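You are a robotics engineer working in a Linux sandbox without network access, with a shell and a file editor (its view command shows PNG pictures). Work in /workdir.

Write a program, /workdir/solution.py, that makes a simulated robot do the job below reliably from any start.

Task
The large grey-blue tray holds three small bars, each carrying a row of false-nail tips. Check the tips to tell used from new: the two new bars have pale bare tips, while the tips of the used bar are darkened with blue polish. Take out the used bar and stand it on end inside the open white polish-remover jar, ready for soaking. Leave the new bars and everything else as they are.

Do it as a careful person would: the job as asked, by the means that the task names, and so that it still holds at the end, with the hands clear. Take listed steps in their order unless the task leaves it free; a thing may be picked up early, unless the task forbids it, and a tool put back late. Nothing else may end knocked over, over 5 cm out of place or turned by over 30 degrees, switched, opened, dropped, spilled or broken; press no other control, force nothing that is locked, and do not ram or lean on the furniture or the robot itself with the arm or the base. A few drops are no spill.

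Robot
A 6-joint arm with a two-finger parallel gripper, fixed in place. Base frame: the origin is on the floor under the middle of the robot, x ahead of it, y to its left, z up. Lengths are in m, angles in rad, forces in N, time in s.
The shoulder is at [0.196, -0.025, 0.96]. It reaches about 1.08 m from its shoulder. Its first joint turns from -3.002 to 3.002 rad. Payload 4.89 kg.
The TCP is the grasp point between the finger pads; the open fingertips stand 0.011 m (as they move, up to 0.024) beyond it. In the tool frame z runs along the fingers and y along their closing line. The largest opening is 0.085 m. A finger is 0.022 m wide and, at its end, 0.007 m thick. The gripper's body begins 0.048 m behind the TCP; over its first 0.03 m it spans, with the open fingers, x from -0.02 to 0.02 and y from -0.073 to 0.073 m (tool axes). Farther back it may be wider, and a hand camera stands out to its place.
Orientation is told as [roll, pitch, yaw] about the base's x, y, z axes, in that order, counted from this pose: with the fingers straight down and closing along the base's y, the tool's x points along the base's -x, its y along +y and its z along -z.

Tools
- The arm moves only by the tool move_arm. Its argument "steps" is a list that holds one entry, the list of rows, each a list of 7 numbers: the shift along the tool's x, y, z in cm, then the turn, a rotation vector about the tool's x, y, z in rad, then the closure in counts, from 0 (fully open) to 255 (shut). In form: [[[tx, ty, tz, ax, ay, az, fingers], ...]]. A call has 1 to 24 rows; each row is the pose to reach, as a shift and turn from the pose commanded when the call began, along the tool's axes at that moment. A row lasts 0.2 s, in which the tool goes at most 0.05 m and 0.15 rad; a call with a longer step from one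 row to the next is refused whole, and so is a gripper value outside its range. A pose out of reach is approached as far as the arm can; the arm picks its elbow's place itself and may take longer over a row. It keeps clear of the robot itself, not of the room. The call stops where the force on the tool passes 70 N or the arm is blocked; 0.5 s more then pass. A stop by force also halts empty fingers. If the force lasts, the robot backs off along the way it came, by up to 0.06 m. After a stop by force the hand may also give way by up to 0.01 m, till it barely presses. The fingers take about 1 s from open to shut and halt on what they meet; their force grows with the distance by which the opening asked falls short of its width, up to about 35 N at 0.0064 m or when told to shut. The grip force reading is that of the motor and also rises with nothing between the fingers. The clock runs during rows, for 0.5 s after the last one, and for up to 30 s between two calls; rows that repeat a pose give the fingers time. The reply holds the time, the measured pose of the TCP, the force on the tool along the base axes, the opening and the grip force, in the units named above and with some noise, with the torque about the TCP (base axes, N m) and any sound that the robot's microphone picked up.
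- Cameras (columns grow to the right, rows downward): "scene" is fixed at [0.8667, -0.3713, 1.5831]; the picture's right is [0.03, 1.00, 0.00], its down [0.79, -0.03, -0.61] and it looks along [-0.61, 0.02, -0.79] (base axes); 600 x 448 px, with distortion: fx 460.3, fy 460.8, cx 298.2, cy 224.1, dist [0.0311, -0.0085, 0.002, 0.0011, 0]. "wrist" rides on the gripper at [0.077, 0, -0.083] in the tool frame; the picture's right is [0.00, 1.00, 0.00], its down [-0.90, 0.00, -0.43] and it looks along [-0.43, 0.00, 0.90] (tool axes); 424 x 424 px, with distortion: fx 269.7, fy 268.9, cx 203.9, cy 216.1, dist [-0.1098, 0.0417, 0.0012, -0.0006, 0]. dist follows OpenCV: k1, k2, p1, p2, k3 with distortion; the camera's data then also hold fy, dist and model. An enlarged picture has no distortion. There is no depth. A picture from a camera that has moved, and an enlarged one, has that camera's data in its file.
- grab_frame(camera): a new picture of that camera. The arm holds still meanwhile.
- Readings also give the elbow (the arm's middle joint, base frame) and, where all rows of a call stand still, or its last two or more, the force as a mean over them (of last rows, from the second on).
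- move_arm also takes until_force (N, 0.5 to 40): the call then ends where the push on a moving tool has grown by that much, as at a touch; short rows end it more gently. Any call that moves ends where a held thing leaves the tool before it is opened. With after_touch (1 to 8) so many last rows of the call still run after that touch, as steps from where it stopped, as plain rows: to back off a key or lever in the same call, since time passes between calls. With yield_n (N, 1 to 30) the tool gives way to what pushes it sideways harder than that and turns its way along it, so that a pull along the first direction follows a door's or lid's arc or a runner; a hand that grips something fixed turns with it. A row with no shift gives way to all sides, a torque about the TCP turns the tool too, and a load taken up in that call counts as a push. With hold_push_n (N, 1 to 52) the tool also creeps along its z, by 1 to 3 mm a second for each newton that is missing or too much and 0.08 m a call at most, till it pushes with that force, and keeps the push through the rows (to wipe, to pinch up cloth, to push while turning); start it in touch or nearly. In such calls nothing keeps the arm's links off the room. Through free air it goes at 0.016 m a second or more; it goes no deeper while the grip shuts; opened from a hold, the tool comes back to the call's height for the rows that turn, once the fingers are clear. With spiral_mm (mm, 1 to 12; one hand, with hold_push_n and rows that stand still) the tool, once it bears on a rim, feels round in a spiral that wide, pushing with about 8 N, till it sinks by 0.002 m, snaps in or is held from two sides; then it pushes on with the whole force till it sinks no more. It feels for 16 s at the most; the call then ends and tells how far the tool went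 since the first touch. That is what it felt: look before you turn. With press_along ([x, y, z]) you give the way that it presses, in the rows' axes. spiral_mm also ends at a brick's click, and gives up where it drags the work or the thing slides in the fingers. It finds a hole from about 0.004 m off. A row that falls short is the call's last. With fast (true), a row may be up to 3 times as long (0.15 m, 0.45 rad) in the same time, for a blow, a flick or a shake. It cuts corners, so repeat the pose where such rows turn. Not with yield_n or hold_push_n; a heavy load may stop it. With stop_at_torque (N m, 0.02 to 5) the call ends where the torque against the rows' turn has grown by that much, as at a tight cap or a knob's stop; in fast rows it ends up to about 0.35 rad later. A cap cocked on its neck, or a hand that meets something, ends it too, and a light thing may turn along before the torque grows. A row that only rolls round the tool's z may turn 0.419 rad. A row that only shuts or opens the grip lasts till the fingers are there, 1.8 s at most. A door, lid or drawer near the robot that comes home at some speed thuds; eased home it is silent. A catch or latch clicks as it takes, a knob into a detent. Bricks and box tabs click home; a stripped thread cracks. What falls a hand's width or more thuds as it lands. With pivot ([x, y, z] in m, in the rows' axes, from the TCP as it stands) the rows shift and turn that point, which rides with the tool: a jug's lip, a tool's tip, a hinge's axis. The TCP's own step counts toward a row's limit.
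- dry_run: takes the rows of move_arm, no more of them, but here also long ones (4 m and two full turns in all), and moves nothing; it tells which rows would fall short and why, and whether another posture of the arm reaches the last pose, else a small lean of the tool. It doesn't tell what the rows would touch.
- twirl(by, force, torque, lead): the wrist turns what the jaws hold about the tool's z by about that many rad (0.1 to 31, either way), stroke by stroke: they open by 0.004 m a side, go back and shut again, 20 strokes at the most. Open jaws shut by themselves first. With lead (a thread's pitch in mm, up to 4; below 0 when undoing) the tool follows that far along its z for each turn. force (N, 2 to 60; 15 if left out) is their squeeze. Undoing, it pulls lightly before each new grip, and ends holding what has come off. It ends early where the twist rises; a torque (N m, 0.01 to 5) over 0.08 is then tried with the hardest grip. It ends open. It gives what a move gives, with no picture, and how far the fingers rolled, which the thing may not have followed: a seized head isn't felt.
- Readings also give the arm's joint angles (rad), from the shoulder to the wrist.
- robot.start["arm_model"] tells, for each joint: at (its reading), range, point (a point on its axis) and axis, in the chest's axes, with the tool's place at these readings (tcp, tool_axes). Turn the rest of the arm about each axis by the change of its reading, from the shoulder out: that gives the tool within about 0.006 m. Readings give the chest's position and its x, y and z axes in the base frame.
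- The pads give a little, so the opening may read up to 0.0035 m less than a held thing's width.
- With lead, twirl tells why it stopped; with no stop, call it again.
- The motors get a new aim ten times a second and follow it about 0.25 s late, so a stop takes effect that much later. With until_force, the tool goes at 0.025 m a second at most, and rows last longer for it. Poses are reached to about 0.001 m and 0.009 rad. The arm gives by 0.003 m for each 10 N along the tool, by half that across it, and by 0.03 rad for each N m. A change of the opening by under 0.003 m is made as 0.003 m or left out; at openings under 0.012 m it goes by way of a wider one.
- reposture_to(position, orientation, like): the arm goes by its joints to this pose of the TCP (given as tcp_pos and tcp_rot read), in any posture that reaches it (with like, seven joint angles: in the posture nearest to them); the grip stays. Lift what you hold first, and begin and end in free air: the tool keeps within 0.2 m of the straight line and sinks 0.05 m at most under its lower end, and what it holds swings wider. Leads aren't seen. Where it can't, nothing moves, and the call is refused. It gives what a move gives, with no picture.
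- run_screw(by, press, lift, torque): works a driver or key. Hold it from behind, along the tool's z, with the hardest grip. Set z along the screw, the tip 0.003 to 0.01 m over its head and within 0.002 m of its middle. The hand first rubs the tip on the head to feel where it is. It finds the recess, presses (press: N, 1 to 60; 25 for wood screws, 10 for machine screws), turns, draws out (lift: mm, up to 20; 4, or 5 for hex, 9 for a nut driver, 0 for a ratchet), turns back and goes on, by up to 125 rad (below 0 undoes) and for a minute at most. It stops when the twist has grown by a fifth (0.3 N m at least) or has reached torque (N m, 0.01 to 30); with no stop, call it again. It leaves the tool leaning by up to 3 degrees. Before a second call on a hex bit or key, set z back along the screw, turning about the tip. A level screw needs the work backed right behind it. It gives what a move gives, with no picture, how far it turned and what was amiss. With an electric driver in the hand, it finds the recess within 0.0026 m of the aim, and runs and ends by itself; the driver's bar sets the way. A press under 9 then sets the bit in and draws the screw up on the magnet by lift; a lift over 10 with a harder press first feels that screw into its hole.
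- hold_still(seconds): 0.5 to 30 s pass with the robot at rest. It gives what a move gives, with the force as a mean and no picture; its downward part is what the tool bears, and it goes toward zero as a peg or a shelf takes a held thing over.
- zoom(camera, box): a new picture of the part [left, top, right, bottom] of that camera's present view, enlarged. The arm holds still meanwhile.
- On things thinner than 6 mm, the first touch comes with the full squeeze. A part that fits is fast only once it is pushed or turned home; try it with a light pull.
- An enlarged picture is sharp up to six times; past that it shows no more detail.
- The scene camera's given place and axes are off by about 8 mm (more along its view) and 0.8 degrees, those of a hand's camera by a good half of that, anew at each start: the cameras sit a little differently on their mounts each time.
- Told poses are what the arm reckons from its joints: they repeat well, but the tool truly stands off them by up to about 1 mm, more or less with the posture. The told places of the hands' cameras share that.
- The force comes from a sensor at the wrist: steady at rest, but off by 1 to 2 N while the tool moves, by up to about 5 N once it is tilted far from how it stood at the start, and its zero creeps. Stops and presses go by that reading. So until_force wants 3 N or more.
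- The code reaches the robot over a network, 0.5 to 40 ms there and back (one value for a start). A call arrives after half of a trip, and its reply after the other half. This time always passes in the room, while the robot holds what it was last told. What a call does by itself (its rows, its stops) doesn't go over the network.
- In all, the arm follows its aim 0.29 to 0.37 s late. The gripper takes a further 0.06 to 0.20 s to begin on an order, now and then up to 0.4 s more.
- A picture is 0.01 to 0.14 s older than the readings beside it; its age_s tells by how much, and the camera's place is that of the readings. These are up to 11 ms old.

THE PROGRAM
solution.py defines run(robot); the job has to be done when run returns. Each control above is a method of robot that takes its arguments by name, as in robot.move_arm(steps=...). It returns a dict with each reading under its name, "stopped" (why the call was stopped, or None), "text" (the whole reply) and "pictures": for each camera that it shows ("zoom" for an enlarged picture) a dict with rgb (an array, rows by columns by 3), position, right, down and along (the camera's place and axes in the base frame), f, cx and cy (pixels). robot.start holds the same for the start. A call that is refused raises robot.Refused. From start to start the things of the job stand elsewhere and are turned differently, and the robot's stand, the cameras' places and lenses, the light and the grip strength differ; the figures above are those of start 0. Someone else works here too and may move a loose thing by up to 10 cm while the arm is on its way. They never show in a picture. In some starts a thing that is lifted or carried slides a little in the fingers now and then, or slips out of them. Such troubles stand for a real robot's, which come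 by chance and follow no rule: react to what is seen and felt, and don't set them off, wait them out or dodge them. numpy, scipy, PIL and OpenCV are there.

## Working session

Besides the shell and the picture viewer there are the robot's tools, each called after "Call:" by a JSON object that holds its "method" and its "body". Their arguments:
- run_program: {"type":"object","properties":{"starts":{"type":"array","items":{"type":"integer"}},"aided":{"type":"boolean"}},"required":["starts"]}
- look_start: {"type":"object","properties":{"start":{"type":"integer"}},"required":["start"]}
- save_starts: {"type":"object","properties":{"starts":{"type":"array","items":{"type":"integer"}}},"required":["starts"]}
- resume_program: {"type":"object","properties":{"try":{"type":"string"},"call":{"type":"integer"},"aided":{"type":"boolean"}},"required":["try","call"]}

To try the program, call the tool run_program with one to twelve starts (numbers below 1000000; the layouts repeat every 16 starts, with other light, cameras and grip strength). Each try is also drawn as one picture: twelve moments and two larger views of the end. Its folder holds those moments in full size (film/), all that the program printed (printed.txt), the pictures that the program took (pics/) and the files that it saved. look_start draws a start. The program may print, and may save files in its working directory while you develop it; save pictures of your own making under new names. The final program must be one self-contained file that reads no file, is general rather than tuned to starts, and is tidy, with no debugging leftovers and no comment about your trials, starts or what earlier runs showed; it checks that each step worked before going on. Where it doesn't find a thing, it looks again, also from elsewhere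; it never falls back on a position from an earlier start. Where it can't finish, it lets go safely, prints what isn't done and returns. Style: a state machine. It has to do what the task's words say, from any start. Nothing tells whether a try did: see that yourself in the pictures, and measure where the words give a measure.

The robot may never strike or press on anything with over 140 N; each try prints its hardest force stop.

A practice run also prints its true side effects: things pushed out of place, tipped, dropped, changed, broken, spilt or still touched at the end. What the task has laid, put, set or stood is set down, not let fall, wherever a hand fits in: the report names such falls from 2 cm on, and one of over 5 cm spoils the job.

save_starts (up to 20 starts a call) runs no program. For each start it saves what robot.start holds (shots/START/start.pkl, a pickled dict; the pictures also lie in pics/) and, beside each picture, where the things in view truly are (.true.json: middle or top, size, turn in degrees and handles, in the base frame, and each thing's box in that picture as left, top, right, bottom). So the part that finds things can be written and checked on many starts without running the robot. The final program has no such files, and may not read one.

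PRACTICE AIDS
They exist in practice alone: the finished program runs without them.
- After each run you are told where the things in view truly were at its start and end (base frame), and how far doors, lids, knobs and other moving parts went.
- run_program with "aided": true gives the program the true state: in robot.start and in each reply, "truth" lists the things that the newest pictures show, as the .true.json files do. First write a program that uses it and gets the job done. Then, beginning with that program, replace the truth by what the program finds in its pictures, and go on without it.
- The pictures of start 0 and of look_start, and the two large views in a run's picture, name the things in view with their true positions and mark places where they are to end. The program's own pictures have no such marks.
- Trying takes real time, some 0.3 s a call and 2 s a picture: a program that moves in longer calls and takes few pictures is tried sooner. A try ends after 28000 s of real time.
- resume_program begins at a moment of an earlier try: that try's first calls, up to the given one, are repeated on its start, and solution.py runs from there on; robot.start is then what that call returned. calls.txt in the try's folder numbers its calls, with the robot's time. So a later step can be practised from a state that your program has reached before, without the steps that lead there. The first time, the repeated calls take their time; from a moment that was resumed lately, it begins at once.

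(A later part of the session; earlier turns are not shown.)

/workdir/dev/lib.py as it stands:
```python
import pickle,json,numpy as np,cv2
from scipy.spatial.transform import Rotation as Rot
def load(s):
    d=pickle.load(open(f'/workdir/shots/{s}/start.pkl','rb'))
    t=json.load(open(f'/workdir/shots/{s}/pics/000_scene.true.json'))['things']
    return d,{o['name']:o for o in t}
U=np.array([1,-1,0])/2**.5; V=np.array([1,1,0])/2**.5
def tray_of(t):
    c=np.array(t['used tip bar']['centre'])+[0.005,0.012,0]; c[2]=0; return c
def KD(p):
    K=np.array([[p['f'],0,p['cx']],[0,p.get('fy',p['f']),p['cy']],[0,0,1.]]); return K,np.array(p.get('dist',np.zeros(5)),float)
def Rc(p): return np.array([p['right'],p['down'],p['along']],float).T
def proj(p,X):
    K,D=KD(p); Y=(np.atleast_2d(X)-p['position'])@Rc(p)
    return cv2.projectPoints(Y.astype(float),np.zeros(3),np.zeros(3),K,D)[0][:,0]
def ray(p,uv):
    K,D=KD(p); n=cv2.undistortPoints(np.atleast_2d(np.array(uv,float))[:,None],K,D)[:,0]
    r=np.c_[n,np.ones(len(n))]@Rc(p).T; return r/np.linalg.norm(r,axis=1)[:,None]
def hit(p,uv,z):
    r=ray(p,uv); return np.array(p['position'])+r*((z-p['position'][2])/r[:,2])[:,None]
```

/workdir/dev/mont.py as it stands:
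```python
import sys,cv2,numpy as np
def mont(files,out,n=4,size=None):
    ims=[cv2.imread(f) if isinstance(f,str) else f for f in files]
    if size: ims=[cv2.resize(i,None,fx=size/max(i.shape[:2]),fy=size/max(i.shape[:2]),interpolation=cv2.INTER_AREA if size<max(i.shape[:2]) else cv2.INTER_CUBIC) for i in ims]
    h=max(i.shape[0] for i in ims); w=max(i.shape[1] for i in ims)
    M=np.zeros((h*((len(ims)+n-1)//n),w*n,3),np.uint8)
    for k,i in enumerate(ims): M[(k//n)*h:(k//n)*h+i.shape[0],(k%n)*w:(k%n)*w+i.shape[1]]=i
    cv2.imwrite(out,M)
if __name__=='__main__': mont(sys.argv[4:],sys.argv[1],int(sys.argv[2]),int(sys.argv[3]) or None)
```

View /tmp/a.png

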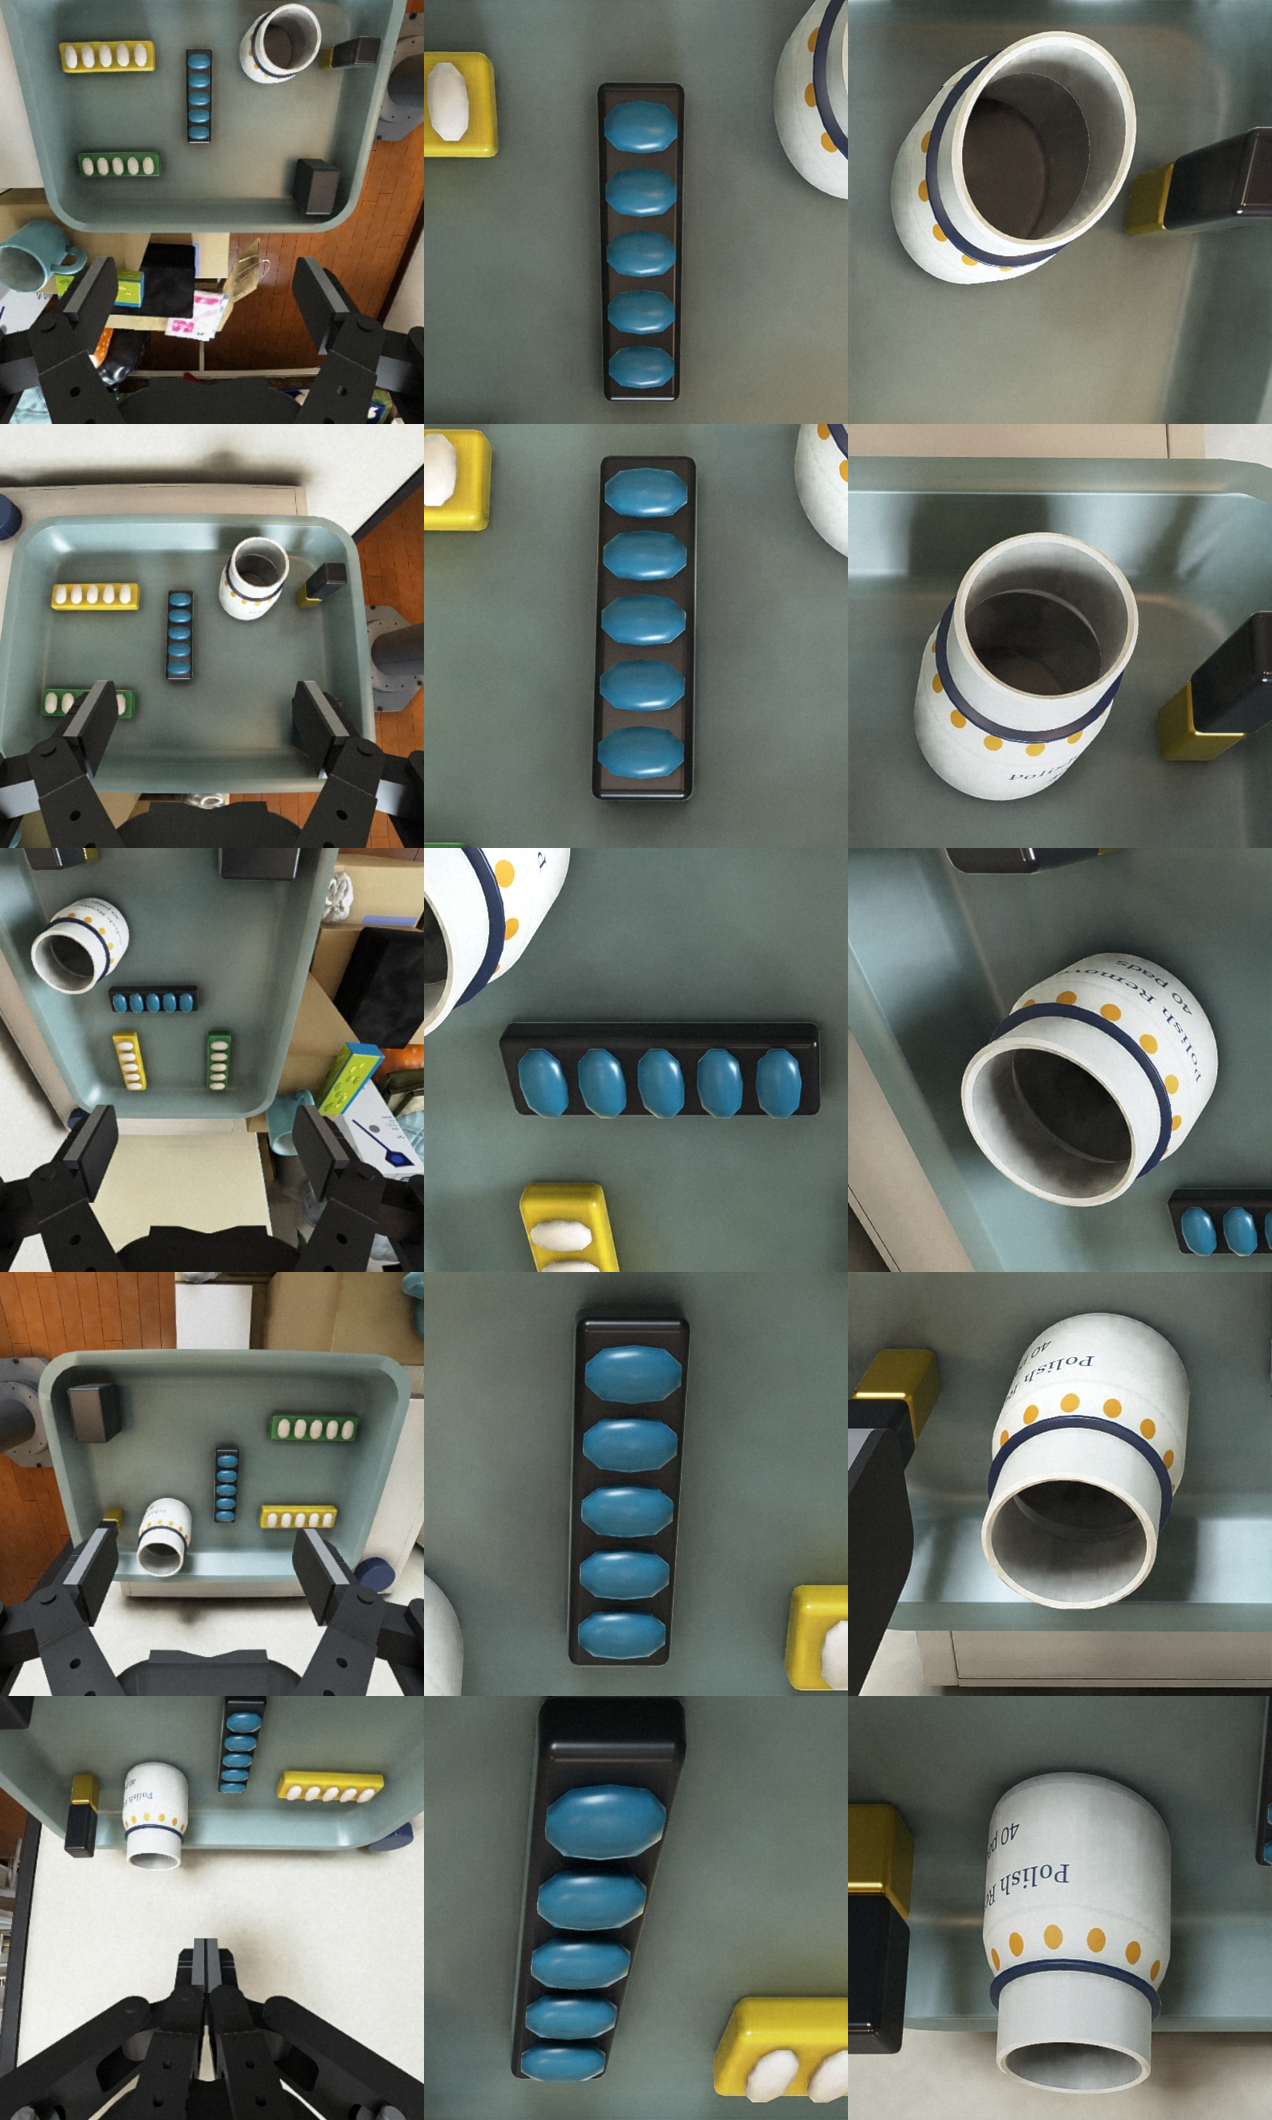

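```bash
cd /workdir/dev; cat > ba0.py <<'E'
from lib import *
from scipy.optimize import least_squares
from mont import mont
log=pickle.load(open('../runs/004_start4/log.pkl','rb'))
def tips(rgb):
    f=cv2.GaussianBlur(rgb.astype(np.float32),(0,0),1)
    m=((f[...,2]-f[...,0])/(f.sum(2)/3+25)>0.4).astype(np.uint8)
    m=cv2.morphologyEx(m,cv2.MORPH_OPEN,np.ones((5,5)))
    out=[]
    for c in cv2.findContours(m,cv2.RETR_EXTERNAL,cv2.CHAIN_APPROX_NONE)[0]:
        h=cv2.convexHull(c); M=cv2.moments(h)
        if M['m00']>500 and cv2.contourArea(c)>.8*M['m00']: out.append([M['m10']/M['m00'],M['m01']/M['m00']])
    return np.array(out)
bar=np.array([0.573,-0.488,0.855]); jar=np.array([0.494,-0.471,0.846])
obs=[]
for tag,o,a in log:
    if tag.endswith('bar'):
        p=o['pictures']['zoom']; t=tips(p['rgb']); X=hit(p,t,0.861); t=t[np.argsort(X@V)]
        print(tag,len(t),np.round((hit(p,t,.861)-bar)@V,4),np.round((hit(p,t,.861)-bar)@U,4))
        if len(t)==5: obs.append((p,t))
def corr(p,x):
    q=dict(p); R=Rc(p); q['position']=p['position']+R@x[:3]; R=R@Rot.from_rotvec(x[3:6]).as_matrix()
    q['right'],q['down'],q['along']=R.T; return q
def res(x):
    d=np.array([np.cos(x[9]),np.sin(x[9]),0]); X=x[6:9]+np.arange(-2,3)[:,None]*x[10]*d
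    return np.concatenate([(proj(corr(p,x),X)-t).ravel() for p,t in obs]+[x[:3]/.004,x[3:6]/.008])
r=least_squares(res,np.r_[np.zeros(6),bar,.785,.017],x_scale=.01); x=r.x
print(np.round(x,4)); print(np.round(r.fun[:-6].reshape(-1,10),1)); print(np.round(np.sqrt(np.diag(np.linalg.inv(r.jac.T@r.jac))),4))
ims=[]
for tag,o,a in log:
    if 'zoom' not in o['pictures'] or tag[0] in 'd': continue
    p=corr(o['pictures']['zoom'],x); S=1.15; im=cv2.resize(p['rgb'][...,::-1],None,fx=S,fy=S,interpolation=cv2.INTER_CUBIC)
    def dots(X,col): 
        for q in (proj(p,X)+.5)*S-.5: cv2.circle(im,tuple((q*16).astype(int)),14,col,-1,cv2.LINE_AA,4)
    th=np.linspace(0,2*np.pi,36,endpoint=False); C=np.c_[np.cos(th),np.sin(th),0*th]
    if tag.endswith('jar'):
        for rr,z in [(.02,.08),(.022,.08),(.024,.059),(.028,.046),(.028,.004)]: dots(jar+C*rr+[0,0,z],(0,0,255))
    else:
        for z,col in [(.846,(0,255,0)),(.858,(0,0,255))]:
            b=np.r_[x[6:8],z]
            dots(np.array([b+s*V*.046+w*U*.013 for s in np.linspace(-1,1,15) for w in (-1,1)]+[b+s*V*.046+w*U*.013 for w in np.linspace(-1,1,5) for s in (-1,1)]),col)
        for k in range(-2,3): dots(x[6:9]+k*x[10]*V+C[::2,:1]*U*.0115+C[::2,1:2]*V*.0065,(0,255,255))
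    ims.append(im)
mont(ims,'/tmp/a.png',4)
E
python3 ba0.py
```

```text
abar 5 [-0.0313 -0.0147  0.0019  0.0185  0.0351] [-0.0008 -0.0007 -0.0006 -0.0006 -0.0005]
bbar 5 [-0.0348 -0.0183 -0.0017  0.0148  0.0314] [-0.0009 -0.0009 -0.0008 -0.0008 -0.0007]
cbar 5 [-0.031  -0.0145  0.0021  0.0187  0.0353] [-0.0006 -0.0006 -0.0005 -0.0004 -0.0003]
dbar 5 [-0.0307 -0.0144  0.0021  0.0187  0.0352] [-0.0007 -0.0007 -0.0006 -0.0005 -0.0004]
ebar 5 [-0.0366 -0.0202 -0.0035  0.013   0.03  ] [0.0002 0.0002 0.0002 0.0003 0.0005]
[-0.0009  0.0023 -0.009   0.0021  0.0027 -0.0047  0.5729 -0.4884  0.8595
  0.7861  0.0172]
[[ 0.1 -0.1 -0.  -0.2 -0.1 -0.4 -0.1 -0.4 -0.1 -0.3]
 [ 0.3  0.2  0.   0.3  0.1  0.2 -0.   0.2 -0.1 -0. ]
 [ 0.2 -0.1  0.4  0.2  0.2  0.2 -0.2  0.2 -0.3  0.1]
 [-0.3  0.7  0.2  0.  -0.1 -0.2  0.  -0.4 -0.2 -0.3]
 [-0.1  0.7  0.2 -0.1  0.3 -0.2  0.4 -0.9 -0.6  0.7]]
[0.0006 0.0008 0.0009 0.0025 0.002  0.0014 0.0002 0.0004 0.0011 0.0023
 0.0001]
```

View /tmp/a.png

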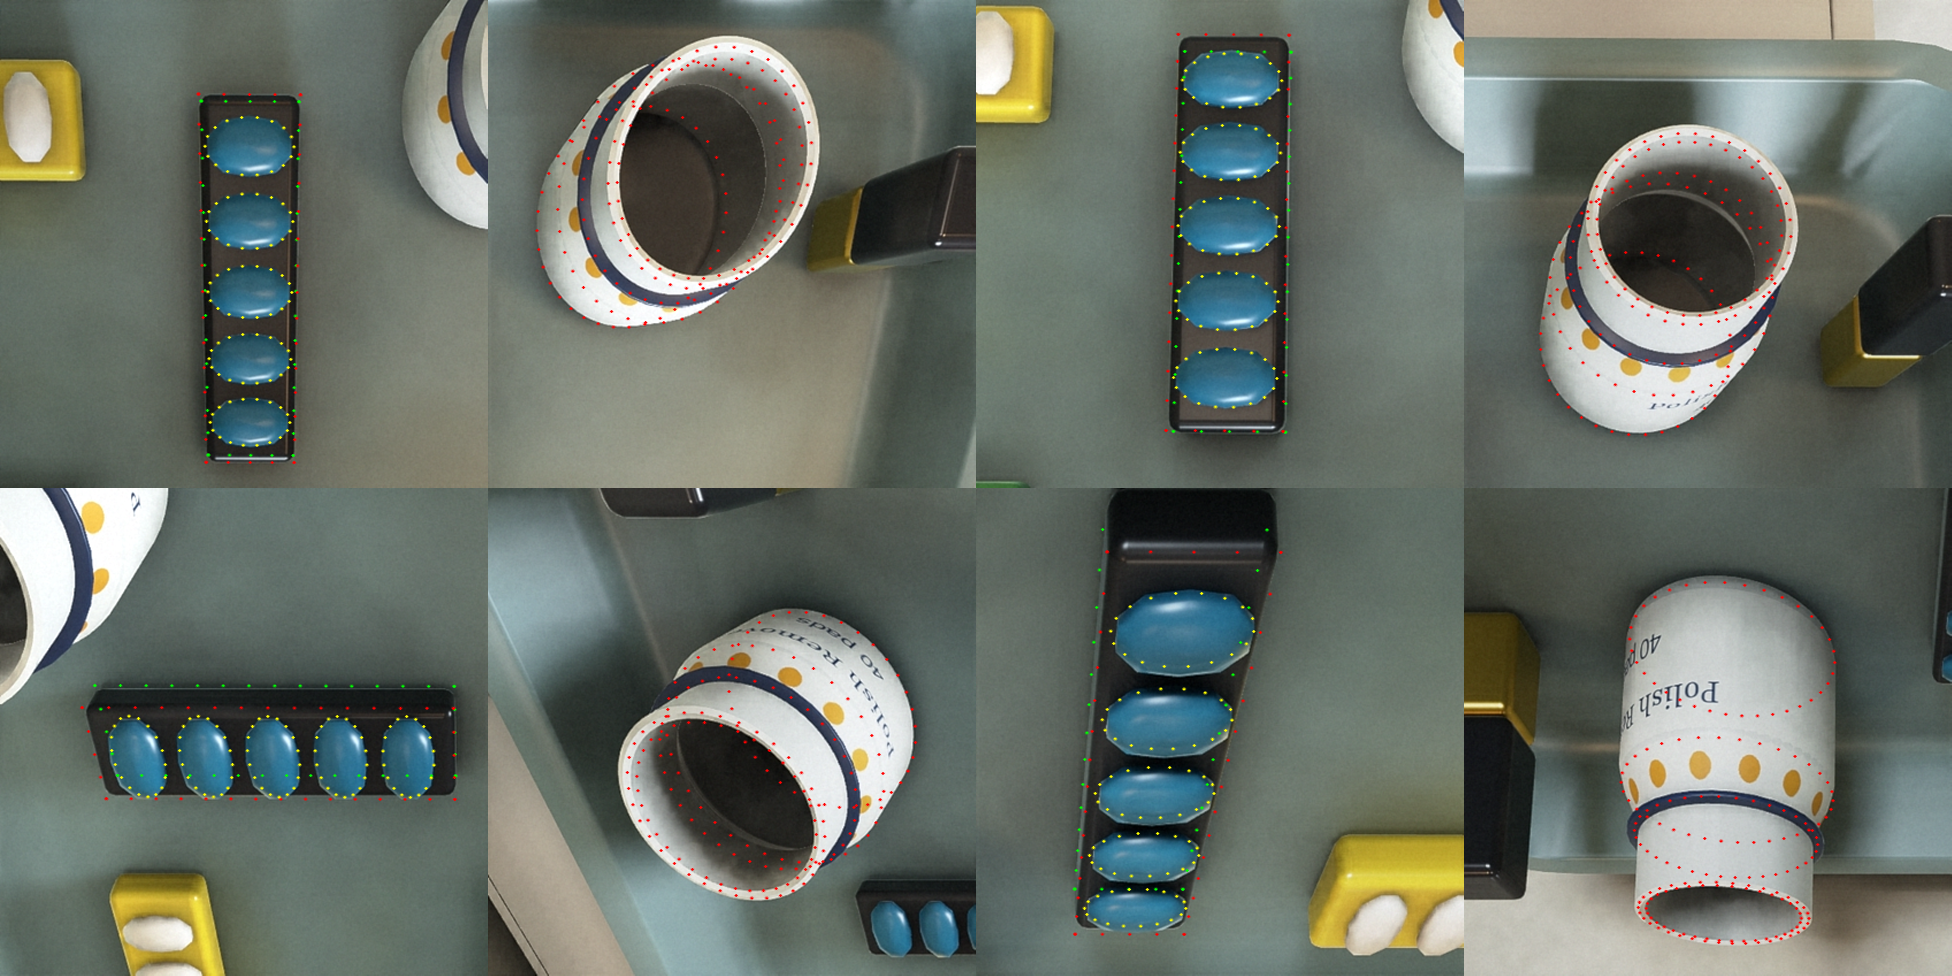

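```bash
cd /workdir/dev; cat >> ba0.py <<'E'
c=np.array([0.578,-0.476,0]); ims=[]
def rr(inset,z,r=0.04,n=25):
    a,b=.165-r,.1225-r; out=[]
    for k,(sx,sy) in enumerate([(1,1),(-1,1),(-1,-1),(1,-1)]):
        for t in np.linspace(0,np.pi/2,6)+k*np.pi/2: out.append([sx*a+(r-inset)*np.cos(t),sy*b+(r-inset)*np.sin(t)])
    out=np.array(out+out[:1]); out=np.concatenate([np.linspace(p,q,max(1,int(np.linalg.norm(p-q)/.015)),endpoint=False) for p,q in zip(out,out[1:])])
    return c+out[:,:1]*U+out[:,1:]*V+[0,0,z]
for tag,o,a in log:
    if tag in 'bd':
        p=corr(o['pictures']['wrist'],x); S=2.3; im=cv2.resize(p['rgb'][...,::-1],None,fx=S,fy=S,interpolation=cv2.INTER_CUBIC)
        dots(rr(0,.881),(0,0,255)); dots(rr(.011,.881),(0,255,0)); dots(rr(.028,.845),(0,255,255)); ims.append(im)
mont(ims,'/tmp/a.png',2)
for s,uv in [(1,[(350,255),(590,258)]),(12,[(280,258),(590,262)]),(2,[(330,235),(590,290)])]:
    d,t=load(s); X=hit(d['pictures']['scene'],uv,0)-tray_of(t); print(np.round(X@U,3),np.round(X@V,3))
E
python3 ba0.py | tail -3
```

```text
[-1.111 -1.139] [0.178 1.041]
[-1.112 -1.101] [0.058 1.162]
[-1.084 -1.157] [-0.086  0.794]
```

View /tmp/a.png

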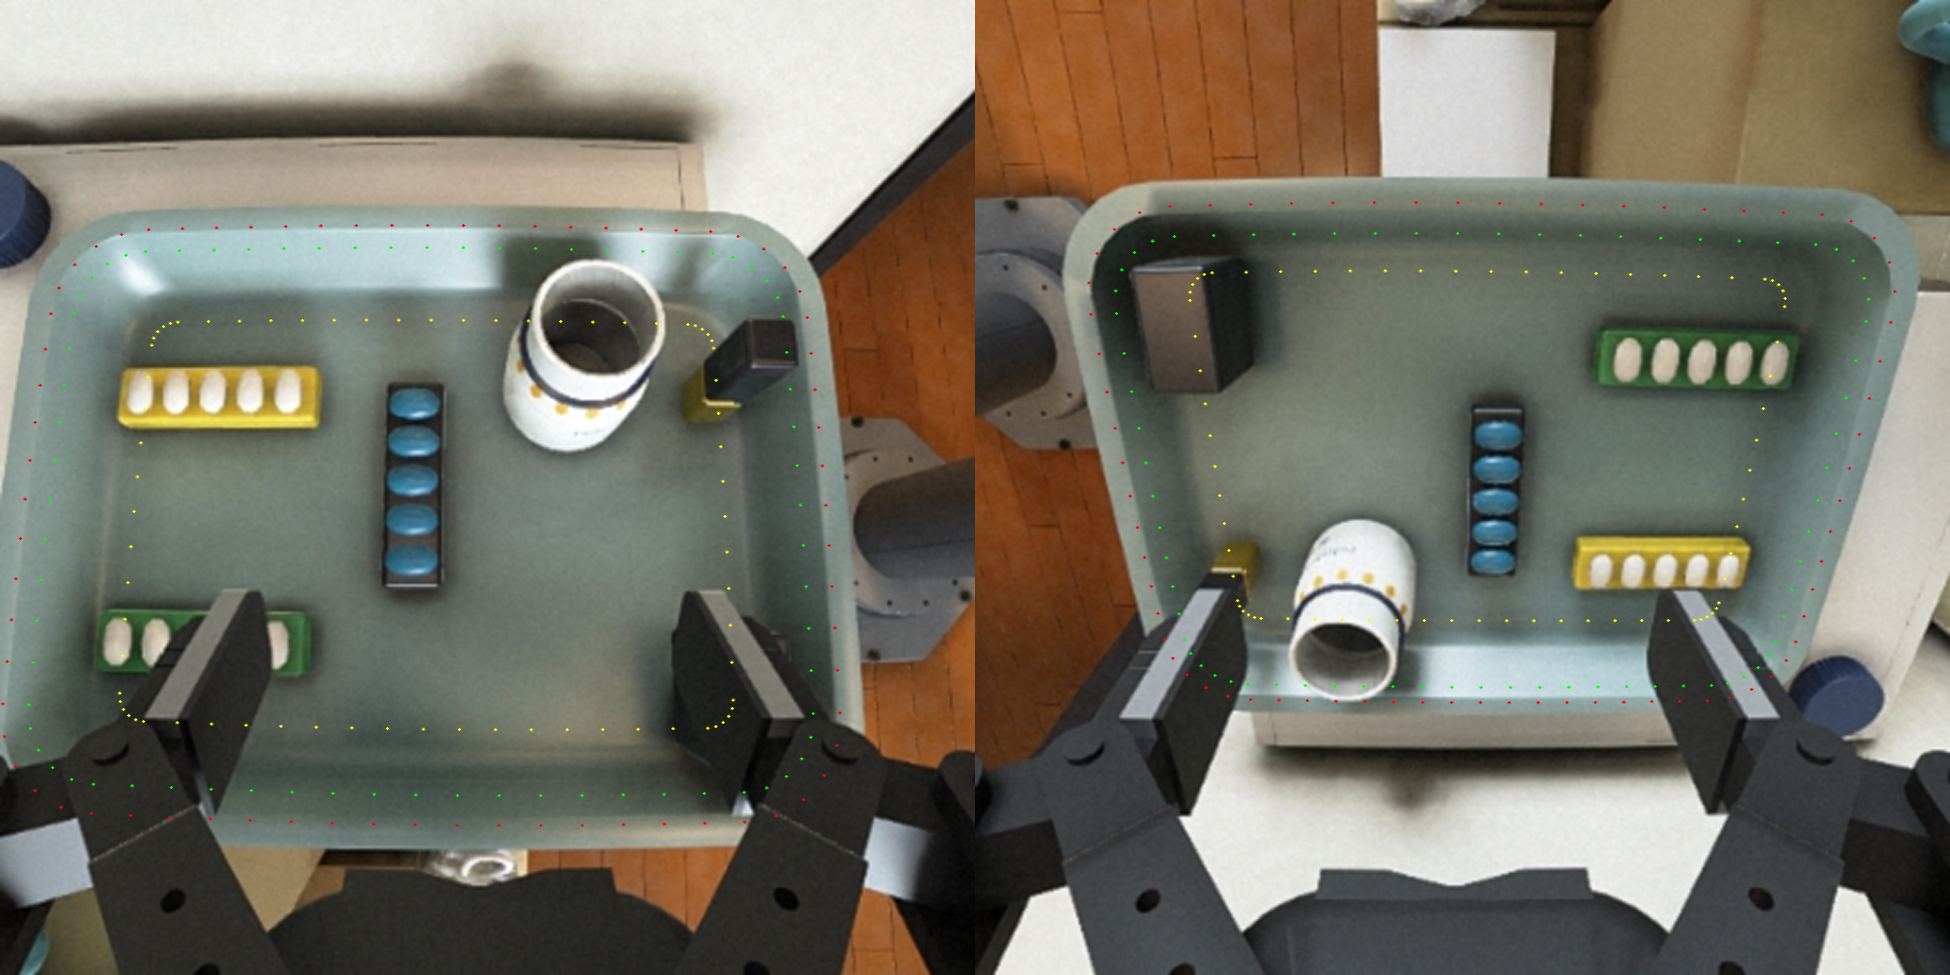

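```bash
cd /workdir; cat > dev/p1_base.py <<'E'
import itertools
from dataclasses import dataclass

import cv2
import numpy as np
from scipy import ndimage
from scipy.optimize import least_squares
from scipy.spatial.transform import Rotation

UP = np.array([0.0, 0.0, 1.0])

# The bar, in its own frame: x along it, z towards the tips, origin in the middle of its base.
BAR_HALF = np.array([0.046, 0.013, 0.006])
TIP_PITCH = 0.017
TIP_RISE = 0.009
TIP_HALF = np.array([0.0063, 0.0112, 0.003])
TIPS = np.array([[k * TIP_PITCH, 0.0, TIP_RISE] for k in range(-2, 3)])

# The jar; heights count from the tray's floor.
JAR_HEIGHT = 0.080
JAR_FLOOR = 0.004
JAR_RADIUS = 0.028
JAR_SHOULDER = 0.056
COLLAR_RADIUS = 0.025
RIM_INNER = 0.0200
RIM_OUTER = 0.0222

# The tray, and the room that there is round it.
TRAY_HALF = np.array([0.175, 0.1325])
TRAY_CORNER = 0.045
TRAY_FLANGE = 0.010
TRAY_SLOPE = 0.020
TRAY_DEPTH = 0.036
WALL_GAP = 0.078
END_GAP = 0.080

# The hand.
FULL_OPENING = 0.0852
PAD_HALF = 0.011
FLOOR_GAP = 0.0015
HELD_LENGTH = 0.021
FINGER_PLAY = 0.006
CAMERA_PLACE = np.array([0.077, 0.0, -0.083])
CAMERA_PITCH = 0.445


def unit(v):
    return v / np.linalg.norm(v, axis=-1, keepdims=True)


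def heading(angle):
    return np.array([np.cos(angle), np.sin(angle), 0.0])


def turn(vector):
    return Rotation.from_rotvec(vector).as_matrix()


def axes_from(z, x):
    """The rotation with this z axis whose x axis is nearest to the given one."""
    z = unit(z)
    x = unit(x - z * (x @ z))
    return np.column_stack([x, np.cross(z, x), z])


@dataclass
class Pose:
    p: np.ndarray
    R: np.ndarray

    def __call__(self, points):
        return np.asarray(points) @ self.R.T + self.p

    def __mul__(self, other):
        return Pose(self(other.p), self.R @ other.R)

    def inverse(self):
        return Pose(-self.R.T @ self.p, self.R.T)

    def local(self, points):
        return (np.asarray(points) - self.p) @ self.R

    def shifted(self, by):
        return Pose(self.p + by, self.R)


E
cat > dev/p2_arm.py <<'E'
# ---------------------------------------------------------------- the arm

def finger_reach(opening):
    """How far the fingertips stand beyond the TCP at this opening."""
    return np.sqrt(0.0575 ** 2 - (0.037 - (FULL_OPENING - opening) / 2) ** 2) - 0.033


def hand_spheres(opening):
    """Spheres (x, y, z, radius) in the tool frame that cover fingers, body and cameras."""
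    tip, gap = finger_reach(opening), opening / 2
    links = [  # (y, z) of both ends, half width along x, radius
        ((gap + 0.0035, tip - 0.003), (gap + 0.0035, tip - 0.037), 0.0080, 0.004),
        ((gap + 0.0100, tip - 0.009), (gap + 0.0100, tip - 0.040), 0.0045, 0.004),
        ((gap + 0.0100, tip - 0.043), (gap + 0.0255, tip - 0.051), 0.0080, 0.007),
        ((gap + 0.0255, tip - 0.051), (0.061, -0.073), 0.0080, 0.007),
        ((gap + 0.0075, tip - 0.045), (0.013, -0.078), 0.0135, 0.007),
        ((0.010, -0.080), (0.028, -0.086), 0.0080, 0.018)]
    spheres = [(x, side * y, z, radius)
               for start, end, half, radius in links for y, z in np.linspace(start, end, 8)
               for x in (-half, 0.0, half) for side in (-1, 1)]
    spheres += [(0.0, 0.0, z, 0.041) for z in np.arange(-0.24, -0.11, 0.02)]
    spheres += [(-0.045, y, z, 0.014) for y in (-0.01, 0.01) for z in (-0.082, -0.095, -0.108)]
    spheres += [(0.085, 0.0, -0.096, 0.022), (0.06, 0.0, -0.11, 0.01)]
    return np.array(spheres)


class Kinematics:
    """Closed-form posture of the arm (elbow up) for a pose of the tool."""

    def __init__(self, start):
        model = start["arm_model"]
        points, axes = np.array(model["point"]), np.array(model["axis"])
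        tcp, across = np.array(model["tcp"]), axes[1]
        self.base = points[0] + start["chest position"]
        self.offset = (tcp - points[0]) @ across
        self.forearm_offset = (points[4] - points[0]) @ across
        self.upper = np.linalg.norm(np.cross(points[3] - points[1], across))
        self.fore = np.linalg.norm(np.cross(points[4] - points[3], across))
        self.wrist = (points[5] - points[6]) @ axes[5]
        self.hand = (tcp - points[5]) @ axes[6]
        self.roll_limit = model["range"][6][1] - 0.08

    def _wrist(self, p, z):
        centre = p - self.hand * z
        x, y, _ = centre - self.base
        bearing = np.arctan2(y, x) - np.arcsin(min(1.0, self.offset / np.hypot(x, y)))
        across = heading(bearing + np.pi / 2)
        return centre, across, unit(np.cross(across, z))

    def roll(self, pose):
        """The last joint's angle."""
        x, _, z = pose.R.T
        link = self._wrist(pose.p, z)[2]
        return np.arctan2(np.cross(link, x) @ z, link @ x)

    def with_roll(self, p, z, roll):
        return Pose(p, axes_from(z, turn(z * roll) @ self._wrist(p, z)[2]))

    def spheres(self, pose):
        """Spheres that cover forearm and wrist, or None where the pose is not safely reached."""
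        z = pose.R[:, 2]
        centre, across, link = self._wrist(pose.p, z)
        knuckle = centre + self.wrist * link
        line = knuckle - self.offset * across - self.base
        span = np.linalg.norm(line)
        if (not 0.25 < span < self.upper + self.fore - 0.03 or abs(across @ z) > 0.92
                or abs(self.roll(pose)) > self.roll_limit):
            return None
        bend = np.arccos((self.upper ** 2 + span ** 2 - self.fore ** 2) / (2 * self.upper * span))
        elbow = self.base + self.upper * turn(-bend * across) @ unit(line)
        end = self.base + line + self.forearm_offset * across
        return np.array([[*elbow, 0.055], [*(end - 0.02 * across), 0.04], [*end, 0.04],
                         [*(knuckle + 0.015 * link), 0.045], [*centre, 0.058]])

    def between(self, start, goal, shares):
        """Poses along a straight way on which the last joint turns evenly within its range."""
        first, last = self.roll(start), self.roll(goal)
        z, goal_z = start.R[:, 2], goal.R[:, 2]
        return [self.with_roll(start.p + s * (goal.p - start.p), unit(z + s * (goal_z - z)),
                               first + s * (last - first)) for s in shares]


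class Arm:
    """Moves the tool to poses in the base frame and keeps the newest readings."""

    MAX_ROWS = 20
    TURN_PER_ROW = 0.09

    def __init__(self, robot):
        self.robot = robot
        self.kinematics = Kinematics(robot.start)
        self.closure = 0
        self._read(robot.start)

    def _read(self, reply):
        turned = Rotation.from_euler("xyz", reply["tcp_rot"]).as_matrix()
        self.pose = Pose(np.array(reply["tcp_pos"], float), turned @ np.diag([-1.0, 1.0, -1.0]))
        self.opening = reply["width"]
        self.stopped = reply["stopped"]

    def _send(self, poses, **options):
        rows = []
        for pose in poses:
            step = self.pose.inverse() * pose
            rotation = Rotation.from_matrix(step.R).as_rotvec()
            rows.append([*(100 * step.p).tolist(), *rotation.tolist(), self.closure])
        self._read(self.robot.move_arm(steps=[rows], **options))
        return not self.stopped

    def move(self, goal, speed=0.15, **options):
        """Go straight to the goal, easing in and out. False if the move was stopped."""
        probe = self.kinematics.between(self.pose, goal, np.linspace(0, 1, 9))
        swing = 8 * max(Rotation.from_matrix(a.R.T @ b.R).magnitude()
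                        for a, b in zip(probe, probe[1:]))
        length = np.linalg.norm(goal.p - self.pose.p)
        count = int(max(length / (0.2 * speed), swing / self.TURN_PER_ROW)) + 2
        share = np.linspace(0, 1, count + 1)[1:]
        share -= 0.4 * np.sin(2 * np.pi * share) / (2 * np.pi)
        way = self.kinematics.between(self.pose, goal, share) + [goal]
        return all(self._send(way[k:k + self.MAX_ROWS], **options)
                   for k in range(0, len(way), self.MAX_ROWS))

    def feel(self, goal, speed=0.02):
        """Go slowly to the goal. False if something was touched on the way."""
        return self.move(goal, speed, until_force=4)

    def set_opening(self, opening):
        self.closure = int(np.clip(round(255 * (1 - opening / FULL_OPENING)), 0, 255))
        self._send([self.pose] * 4)


E
cat > dev/p4_plan.py <<'E'
# ---------------------------------------------------------------- planning

def tray_inset(x, y):
    """How far inside the tray's outline a point of the tray's frame lies."""
    dx, dy = np.abs(x) - TRAY_HALF[0] + TRAY_CORNER, np.abs(y) - TRAY_HALF[1] + TRAY_CORNER
    return (TRAY_CORNER - np.hypot(np.maximum(dx, 0), np.maximum(dy, 0))
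            - np.minimum(np.maximum(dx, dy), 0))


def bar_spheres():
    return np.array([(x, y, 0.002, 0.008) for x in np.linspace(-0.04, 0.04, 11)
                     for y in (-0.006, 0.006)])


class Space:
    """Free room in and round the tray, whose frame has its y axis pointing away from the wall."""

    CELL = 0.002
    XS = np.arange(-0.2, 0.2, CELL)
    YS = np.arange(-0.16, 0.16, CELL)
    ZS = np.arange(0.0, 0.13, CELL)
    X, Y = np.meshgrid(XS, YS, indexing="ij")

    def __init__(self, tray, kinematics, jar=None, clutter=None):
        self.tray, self.kinematics = tray, kinematics
        inset = tray_inset(self.X, self.Y)
        height = TRAY_DEPTH * np.clip(1 - (inset - TRAY_FLANGE) / TRAY_SLOPE, 0, 1) * (inset > 0)
        if clutter is not None:
            height = np.maximum(height, clutter)
        if jar is not None:
            x, y, _ = tray.local(jar)
            radius = np.hypot(self.X - x, self.Y - y)
            height = np.maximum(height, np.select([radius < COLLAR_RADIUS, radius < JAR_RADIUS],
                                                  [JAR_HEIGHT, JAR_SHOULDER]))
        self.distance = ndimage.distance_transform_edt(self.ZS >= height[..., None], self.CELL)
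        self.distance -= self.CELL / 2

    def _from_room(self, points, radii):
        return min(np.min(points[:, 1] - radii) + TRAY_HALF[1] + WALL_GAP,
                   TRAY_HALF[0] + END_GAP - np.max(np.abs(points[:, 0]) + radii, initial=0,
                                                   where=points[:, 0] * self.far_end > 0))

    @property
    def far_end(self):
        return -np.sign(self.tray.local(self.kinematics.base)[0])

    def clearance(self, pose, spheres):
        """Least distance of spheres that ride with the pose from the things in the tray."""
        points = self.tray.local(pose(spheres[:, :3]))
        index = (points - [self.XS[0], self.YS[0], 0]) / self.CELL
        distance = ndimage.map_coordinates(self.distance, index.T, order=1, mode="nearest")
        outside = np.linalg.norm(index - np.clip(index, 0, np.array(self.distance.shape) - 1), axis=1)
        return np.min(np.hypot(distance, outside * self.CELL) - spheres[:, 3])

    def arm_clearance(self, pose):
        """Least distance of arm and hand from the room; negative where the pose is out of reach."""
        arm = self.kinematics.spheres(pose)
        if arm is None:
            return -1.0
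        hand = np.array([[0.085, 0, -0.096], [0, 0.05, -0.05], [0, -0.05, -0.05]])
        points = self.tray.local(np.vstack([arm[:, :3], pose(hand)]))
        return self._from_room(points, np.r_[arm[:, 3], 0.022, 0.025, 0.025])


@dataclass
class Grasp:
    tool: Pose
    opening: float
    rating: float


def grasp_pose(bar, floor, along, lean, place):
    """Tool pose whose fingertips end over `place` on the bar's axis, just above the floor.

    `along` is the level direction in which the camera stands out, and the fingers point that
    way by `lean` from straight down.
    """
    across = np.cross(UP, along)
    outline = bar(np.vstack([BOX_CORNERS, TIP_TOPS])) @ across
    width = np.ptp(outline)
    tips = bar.p + place * along + ((outline.max() + outline.min()) / 2 - bar.p @ across) * across
    tips[2] = floor + FLOOR_GAP + PAD_HALF * abs(np.sin(lean))
    z = np.sin(lean) * along - np.cos(lean) * UP
    return Pose(tips - finger_reach(width) * z, axes_from(z, along)), width


BOX_CORNERS = np.array(list(itertools.product((-1, 1), repeat=3))) * BAR_HALF
TIP_TOPS = TIPS + [0, 0, TIP_HALF[2]]
WALL_MARGIN = 0.012
THING_MARGIN = 0.003


def level_axis(bar):
    return unit(bar.R[:, 0] * [1, 1, 0])


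def rate(space, tool, spheres):
    """Clearance as a multiple of the margins that are wanted; from 1 on a pose is usable."""
    room = space.arm_clearance(tool) / WALL_MARGIN
    return min(room, space.clearance(tool, spheres) / THING_MARGIN) if room > 0 else room


def end_grasp(space, bar):
    """The best leaning grasp on an end of the bar, from which it can be stood up in the jar."""
    grasps = []
    for sign, degrees in itertools.product((1, -1), (36, 31, 42)):
        lean = np.radians(degrees)
        place = HELD_LENGTH - BAR_HALF[0] - PAD_HALF * np.cos(lean)
        tool, width = grasp_pose(bar, space.tray.p[2], sign * level_axis(bar), lean, place)
        opening = width + 2 * FINGER_PLAY
        rating = min(rate(space, tool, hand_spheres(opening)), 2.5) - 0.02 * abs(degrees - 36)
        grasps.append(Grasp(tool, opening, rating))
    return max(grasps, key=lambda grasp: grasp.rating)


def carrying_grasps(space, bar):
    """Usable grasps anywhere on the bar, the best first."""
    grasps = []
    for sign, degrees, place, play in itertools.product(
            (1, -1), range(-40, 41, 8), np.linspace(-0.04, 0.04, 11), (FINGER_PLAY, 0.003)):
        tool, width = grasp_pose(bar, space.tray.p[2], sign * level_axis(bar),
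                                 np.radians(degrees), place)
        rating = rate(space, tool, hand_spheres(width + 2 * play))
        if rating >= 1:
            rating = (min(rating, 2.0) - 12 * abs(place) - 0.01 * abs(degrees - 8)
                      - 150 * (FINGER_PLAY - play))
            grasps.append(Grasp(tool, width + 2 * play, rating))
    return sorted(grasps, key=lambda grasp: -grasp.rating)


def carry_height(space, start, goal, spheres):
    """The least lift at which hand and bar pass freely from start to goal, or None."""
    for lift in (0.012, 0.03, 0.06, 0.095):
        way = space.kinematics.between(start.shifted(lift * UP), goal.shifted(lift * UP),
                                       np.linspace(0, 1, 12))
        if all(rate(space, pose, spheres) >= 0.9 for pose in way):
            return lift
    return None


def plan_shift(space, bar):
    """A grasp, a goal pose of the tool and a lift that bring the bar to where an end is free."""
    grasps = carrying_grasps(space, bar)[:12]
    steps = np.arange(-0.15, 0.151, 0.01)
    moves = sorted(itertools.product(steps, steps, np.radians(np.arange(-90, 91, 10))),
                   key=lambda move: np.hypot(move[0], move[1]) + 0.03 * abs(move[2]))
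    body = bar_spheres()
    for dx, dy, angle in moves if grasps else ():
        there = Pose(bar.p + [dx, dy, 0], turn(angle * UP) @ bar.R)
        x, y, _ = space.tray.local(there.p)
        if (tray_inset(x, y) < 0.05 or space.clearance(there, body) < 0.008
                or end_grasp(space, there).rating < 2.3):
            continue
        for grasp in grasps:
            held = grasp.tool.inverse() * bar
            goal = there * held.inverse()
            spheres = hand_spheres(grasp.opening)
            if rate(space, goal, spheres) >= 1:
                loaded = np.vstack([spheres, np.column_stack([held(body[:, :3]), body[:, 3]])])
                lift = carry_height(space, grasp.tool, goal, loaded)
                if lift:
                    return grasp, goal, lift
    return None


def upright_pose(held, jar, bearing, height):
    """Tool pose that stands the held bar over the jar's axis, its foot this high over the tray.

    The hand's body then lies from the jar in the direction `bearing`.
    """
    down = held.R[:, 0] * np.sign(held.p @ held.R[:, 0])
    foot = held([0, 0, 0.001]) + BAR_HALF[0] * down
    R = axes_from(-UP, -heading(bearing)) @ axes_from(down, np.array([0.0, 0.0, 1.0])).T
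    return Pose(jar + height * UP - R @ foot, R)


def seated_height(held, opening):
    """How low the bar's foot can go: to the jar's floor, or till the pads all but touch the rim."""
    pose = upright_pose(held, np.zeros(3), 0.0, 0.0)
    pads = pose([[x, 0, finger_reach(opening)] for x in (-PAD_HALF, PAD_HALF)])
    return max(JAR_FLOOR, JAR_HEIGHT + FLOOR_GAP - pads[:, 2].min())


def insertion_bearing(space, held, jar, opening):
    """The side from which the hand best holds the bar over the jar, or None."""
    open_side = np.arctan2(space.tray.R[1, 1], space.tray.R[0, 1])
    wanted = open_side - 0.5 * space.far_end * -1
    body = hand_spheres(opening + 2 * FINGER_PLAY)
    body = body[body[:, 2] < -0.04]
    best = (0.0, None)
    for off in np.radians(np.arange(-100, 101, 10)):
        tool = upright_pose(held, jar, wanted + off, seated_height(held, opening))
        rating = min(rate(space, tool, body), space.arm_clearance(tool.shifted(0.1 * UP)) / WALL_MARGIN)
        if rating >= 1:
            best = max(best, (min(rating, 3) - 0.3 * abs(off), wanted + off), key=lambda b: b[0])
    return best[1]


E
cat > dev/plantest.py <<'E'
exec(open('p1_base.py').read()+open('p2_arm.py').read()+open('p4_plan.py').read())
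from lib import load,tray_of,U,V
import time
def clutter_truth():
    h=np.zeros_like(Space.X)
    for u,v,a,b,z in [(-.123,.076,.015,.025,.05),(-.127,-.052,.01,.01,.074),(.095,.058,.046,.013,.018),(.095,-.052,.046,.013,.018)]:
        h[(abs(Space.X-u)<a+.002)&(abs(Space.Y-v)<b+.002)]=z
    return h
if __name__=='__main__':
  for s in range(16):
    d,t=load(s); c=tray_of(t); tray=Pose(c+[0,0,.846],np.c_[U,V,UP]); K=Kinematics(d)
    j=t.get('remover jar',{}).get('top') or t.get('nail remover jar',{}).get('centre') or tray([-.055,.02,0])
    jar=np.array([j[0],j[1],.846]); t0=time.time()
    sp=Space(tray,K,jar,clutter_truth())
    bar=Pose(np.array(t['used tip bar']['centre'])-[0,0,.003],turn(UP*np.pi/4))
    g=end_grasp(sp,bar); print(s,'jar',np.round(tray.local(jar)[:2],3),'rating %.2f'%g.rating,'z',np.round(tray.R.T@g.tool.R[:,2],2),end=' ')
    if g.rating<1:
        r=plan_shift(sp,bar)
        if r:
            gg,goal,lift=r; bar2=goal*(gg.tool.inverse()*bar)
            print('SHIFT grip at',np.round(tray.local(gg.tool.p),3),np.round(tray.R.T@gg.tool.R[:,2],2),'x',np.round(tray.R.T@gg.tool.R[:,0],1),round(gg.opening,3),'arm %.3f thing %.3f'%(sp.arm_clearance(gg.tool),sp.clearance(gg.tool,hand_spheres(gg.opening))),'to',np.round(tray.local(bar2.p)[:2],3),np.round((tray.R.T@bar2.R)[:2,0],2),lift,end=' ')
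            bar=bar2; g=end_grasp(sp,bar)
        else: print('NO SHIFT',end=' ')
    held=g.tool.inverse()*bar; b=insertion_bearing(sp,held,jar,.026)
    print('bearing',b and round(np.degrees(b)-45),'seat %.4f'%seated_height(held,.026),'%.1fs'%(time.time()-t0))
  print(vars(K)); 
  P=Pose(np.array([0.4463, -0.6079, 1.02]),Rotation.from_euler('xyz',[0.009, -0.95, -2.365]).as_matrix()@np.diag([-1,1,-1.])); print(K.roll(P),K.spheres(P))
E
cd dev; python3 plantest.py
```

```text
0 jar [-0.052  0.038] rating -2.18 z [ 0.   -0.59 -0.81] SHIFT grip at [ 0.005 -0.033  0.027] [ 0.   -0.14 -0.99] x [ 0.  -1.   0.1] 0.038 arm 0.033 thing 0.009 to [ 0.005 -0.012] [0.34 0.94] 0.012 bearing 29 seat 0.0105 0.4s
1 jar [-0.066 -0.055] rating 2.50 z [ 0.   -0.59 -0.81] bearing 29 seat 0.0105 0.2s
2 jar [-0.065 -0.024] rating 2.50 z [ 0.   -0.59 -0.81] bearing 29 seat 0.0105 0.1s
3 jar [-0.056 -0.054] rating 2.50 z [ 0.   -0.59 -0.81] bearing 29 seat 0.0105 0.1s
4 jar [-0.063 -0.056] rating 2.50 z [ 0.   -0.59 -0.81] bearing 29 seat 0.0105 0.1s
5 jar [-0.123  0.003] rating 2.50 z [ 0.   -0.59 -0.81] bearing 29 seat 0.0105 0.1s
6 jar [-0.085  0.008] rating 2.50 z [ 0.   -0.59 -0.81] bearing 29 seat 0.0105 0.1s
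7 jar [-0.057  0.081] rating -2.32 z [ 0.   -0.52 -0.86] SHIFT grip at [ 0.005 -0.009  0.027] [ 0.   -0.14 -0.99] x [ 0.  -1.   0.1] 0.038 arm 0.069 thing 0.022 to [ 0.005 -0.012] [0.5  0.87] 0.012 bearing 29 seat 0.0105 0.4s
8 jar [-0.066 -0.059] rating 2.50 z [ 0.   -0.59 -0.81] bearing 29 seat 0.0105 0.1s
9 jar [-0.058  0.078] rating -2.21 z [ 0.   -0.67 -0.74] SHIFT grip at [ 0.005 -0.009  0.027] [ 0.   -0.14 -0.99] x [ 0.  -1.   0.1] 0.038 arm 0.062 thing 0.022 to [ 0.005 -0.012] [0.5  0.87] 0.012 bearing 29 seat 0.0105 0.5s
10 jar [-0.064 -0.023] rating 2.50 z [ 0.   -0.59 -0.81] bearing 29 seat 0.0105 0.2s
11 jar [-0.063 -0.069] rating 2.50 z [ 0.   -0.59 -0.81] bearing 29 seat 0.0105 0.1s
12 jar [-0.054 -0.06 ] rating 2.50 z [ 0.   -0.59 -0.81] bearing 29 seat 0.0105 0.1s
13 jar [-0.055  0.02 ] rating -0.59 z [ 0.   -0.67 -0.74] SHIFT grip at [ 0.005 -0.041  0.027] [ 0.   -0.14 -0.99] x [ 0.  -1.   0.1] 0.038 arm 0.034 thing 0.009 to [ 0.012 -0.019] [0.17 0.98] 0.012 bearing 29 seat 0.0105 0.4s
14 jar [-0.052  0.058] rating -2.23 z [ 0.   -0.59 -0.81] SHIFT grip at [ 0.005 -0.012  0.026] [ 0.  0. -1.] x [-0.  1.  0.] 0.038 arm 0.033 thing 0.021 to [ 0.005 -0.012] [0.5  0.87] 0.012 bearing 29 seat 0.0105 0.4s
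15 jar [-0.06  -0.016] rating 2.50 z [ 0.   -0.59 -0.81] bearing 29 seat 0.0105 0.1s
{'base': array([ 6.000e-02, -1.000e-04,  9.601e-01]), 'offset': np.float64(0.13378941), 'forearm_offset': np.float64(0.00703743), 'upper': np.float64(0.4250380873843539), 'fore': np.float64(0.392002776503106), 'wrist': np.float64(0.09999408), 'hand': np.float64(0.24202244000000003), 'roll_limit': 2.97433}
1.345609582035895 [[ 0.20493424 -0.19023007  1.31152851  0.055     ]
 [ 0.40892913 -0.47922009  1.14210285  0.04      ]
 [ 0.42483481 -0.46709535  1.14210285  0.04      ]
 [ 0.51670502 -0.37853416  1.13930191  0.045     ]
 [ 0.58519253 -0.46837859  1.16077466  0.058     ]]
```

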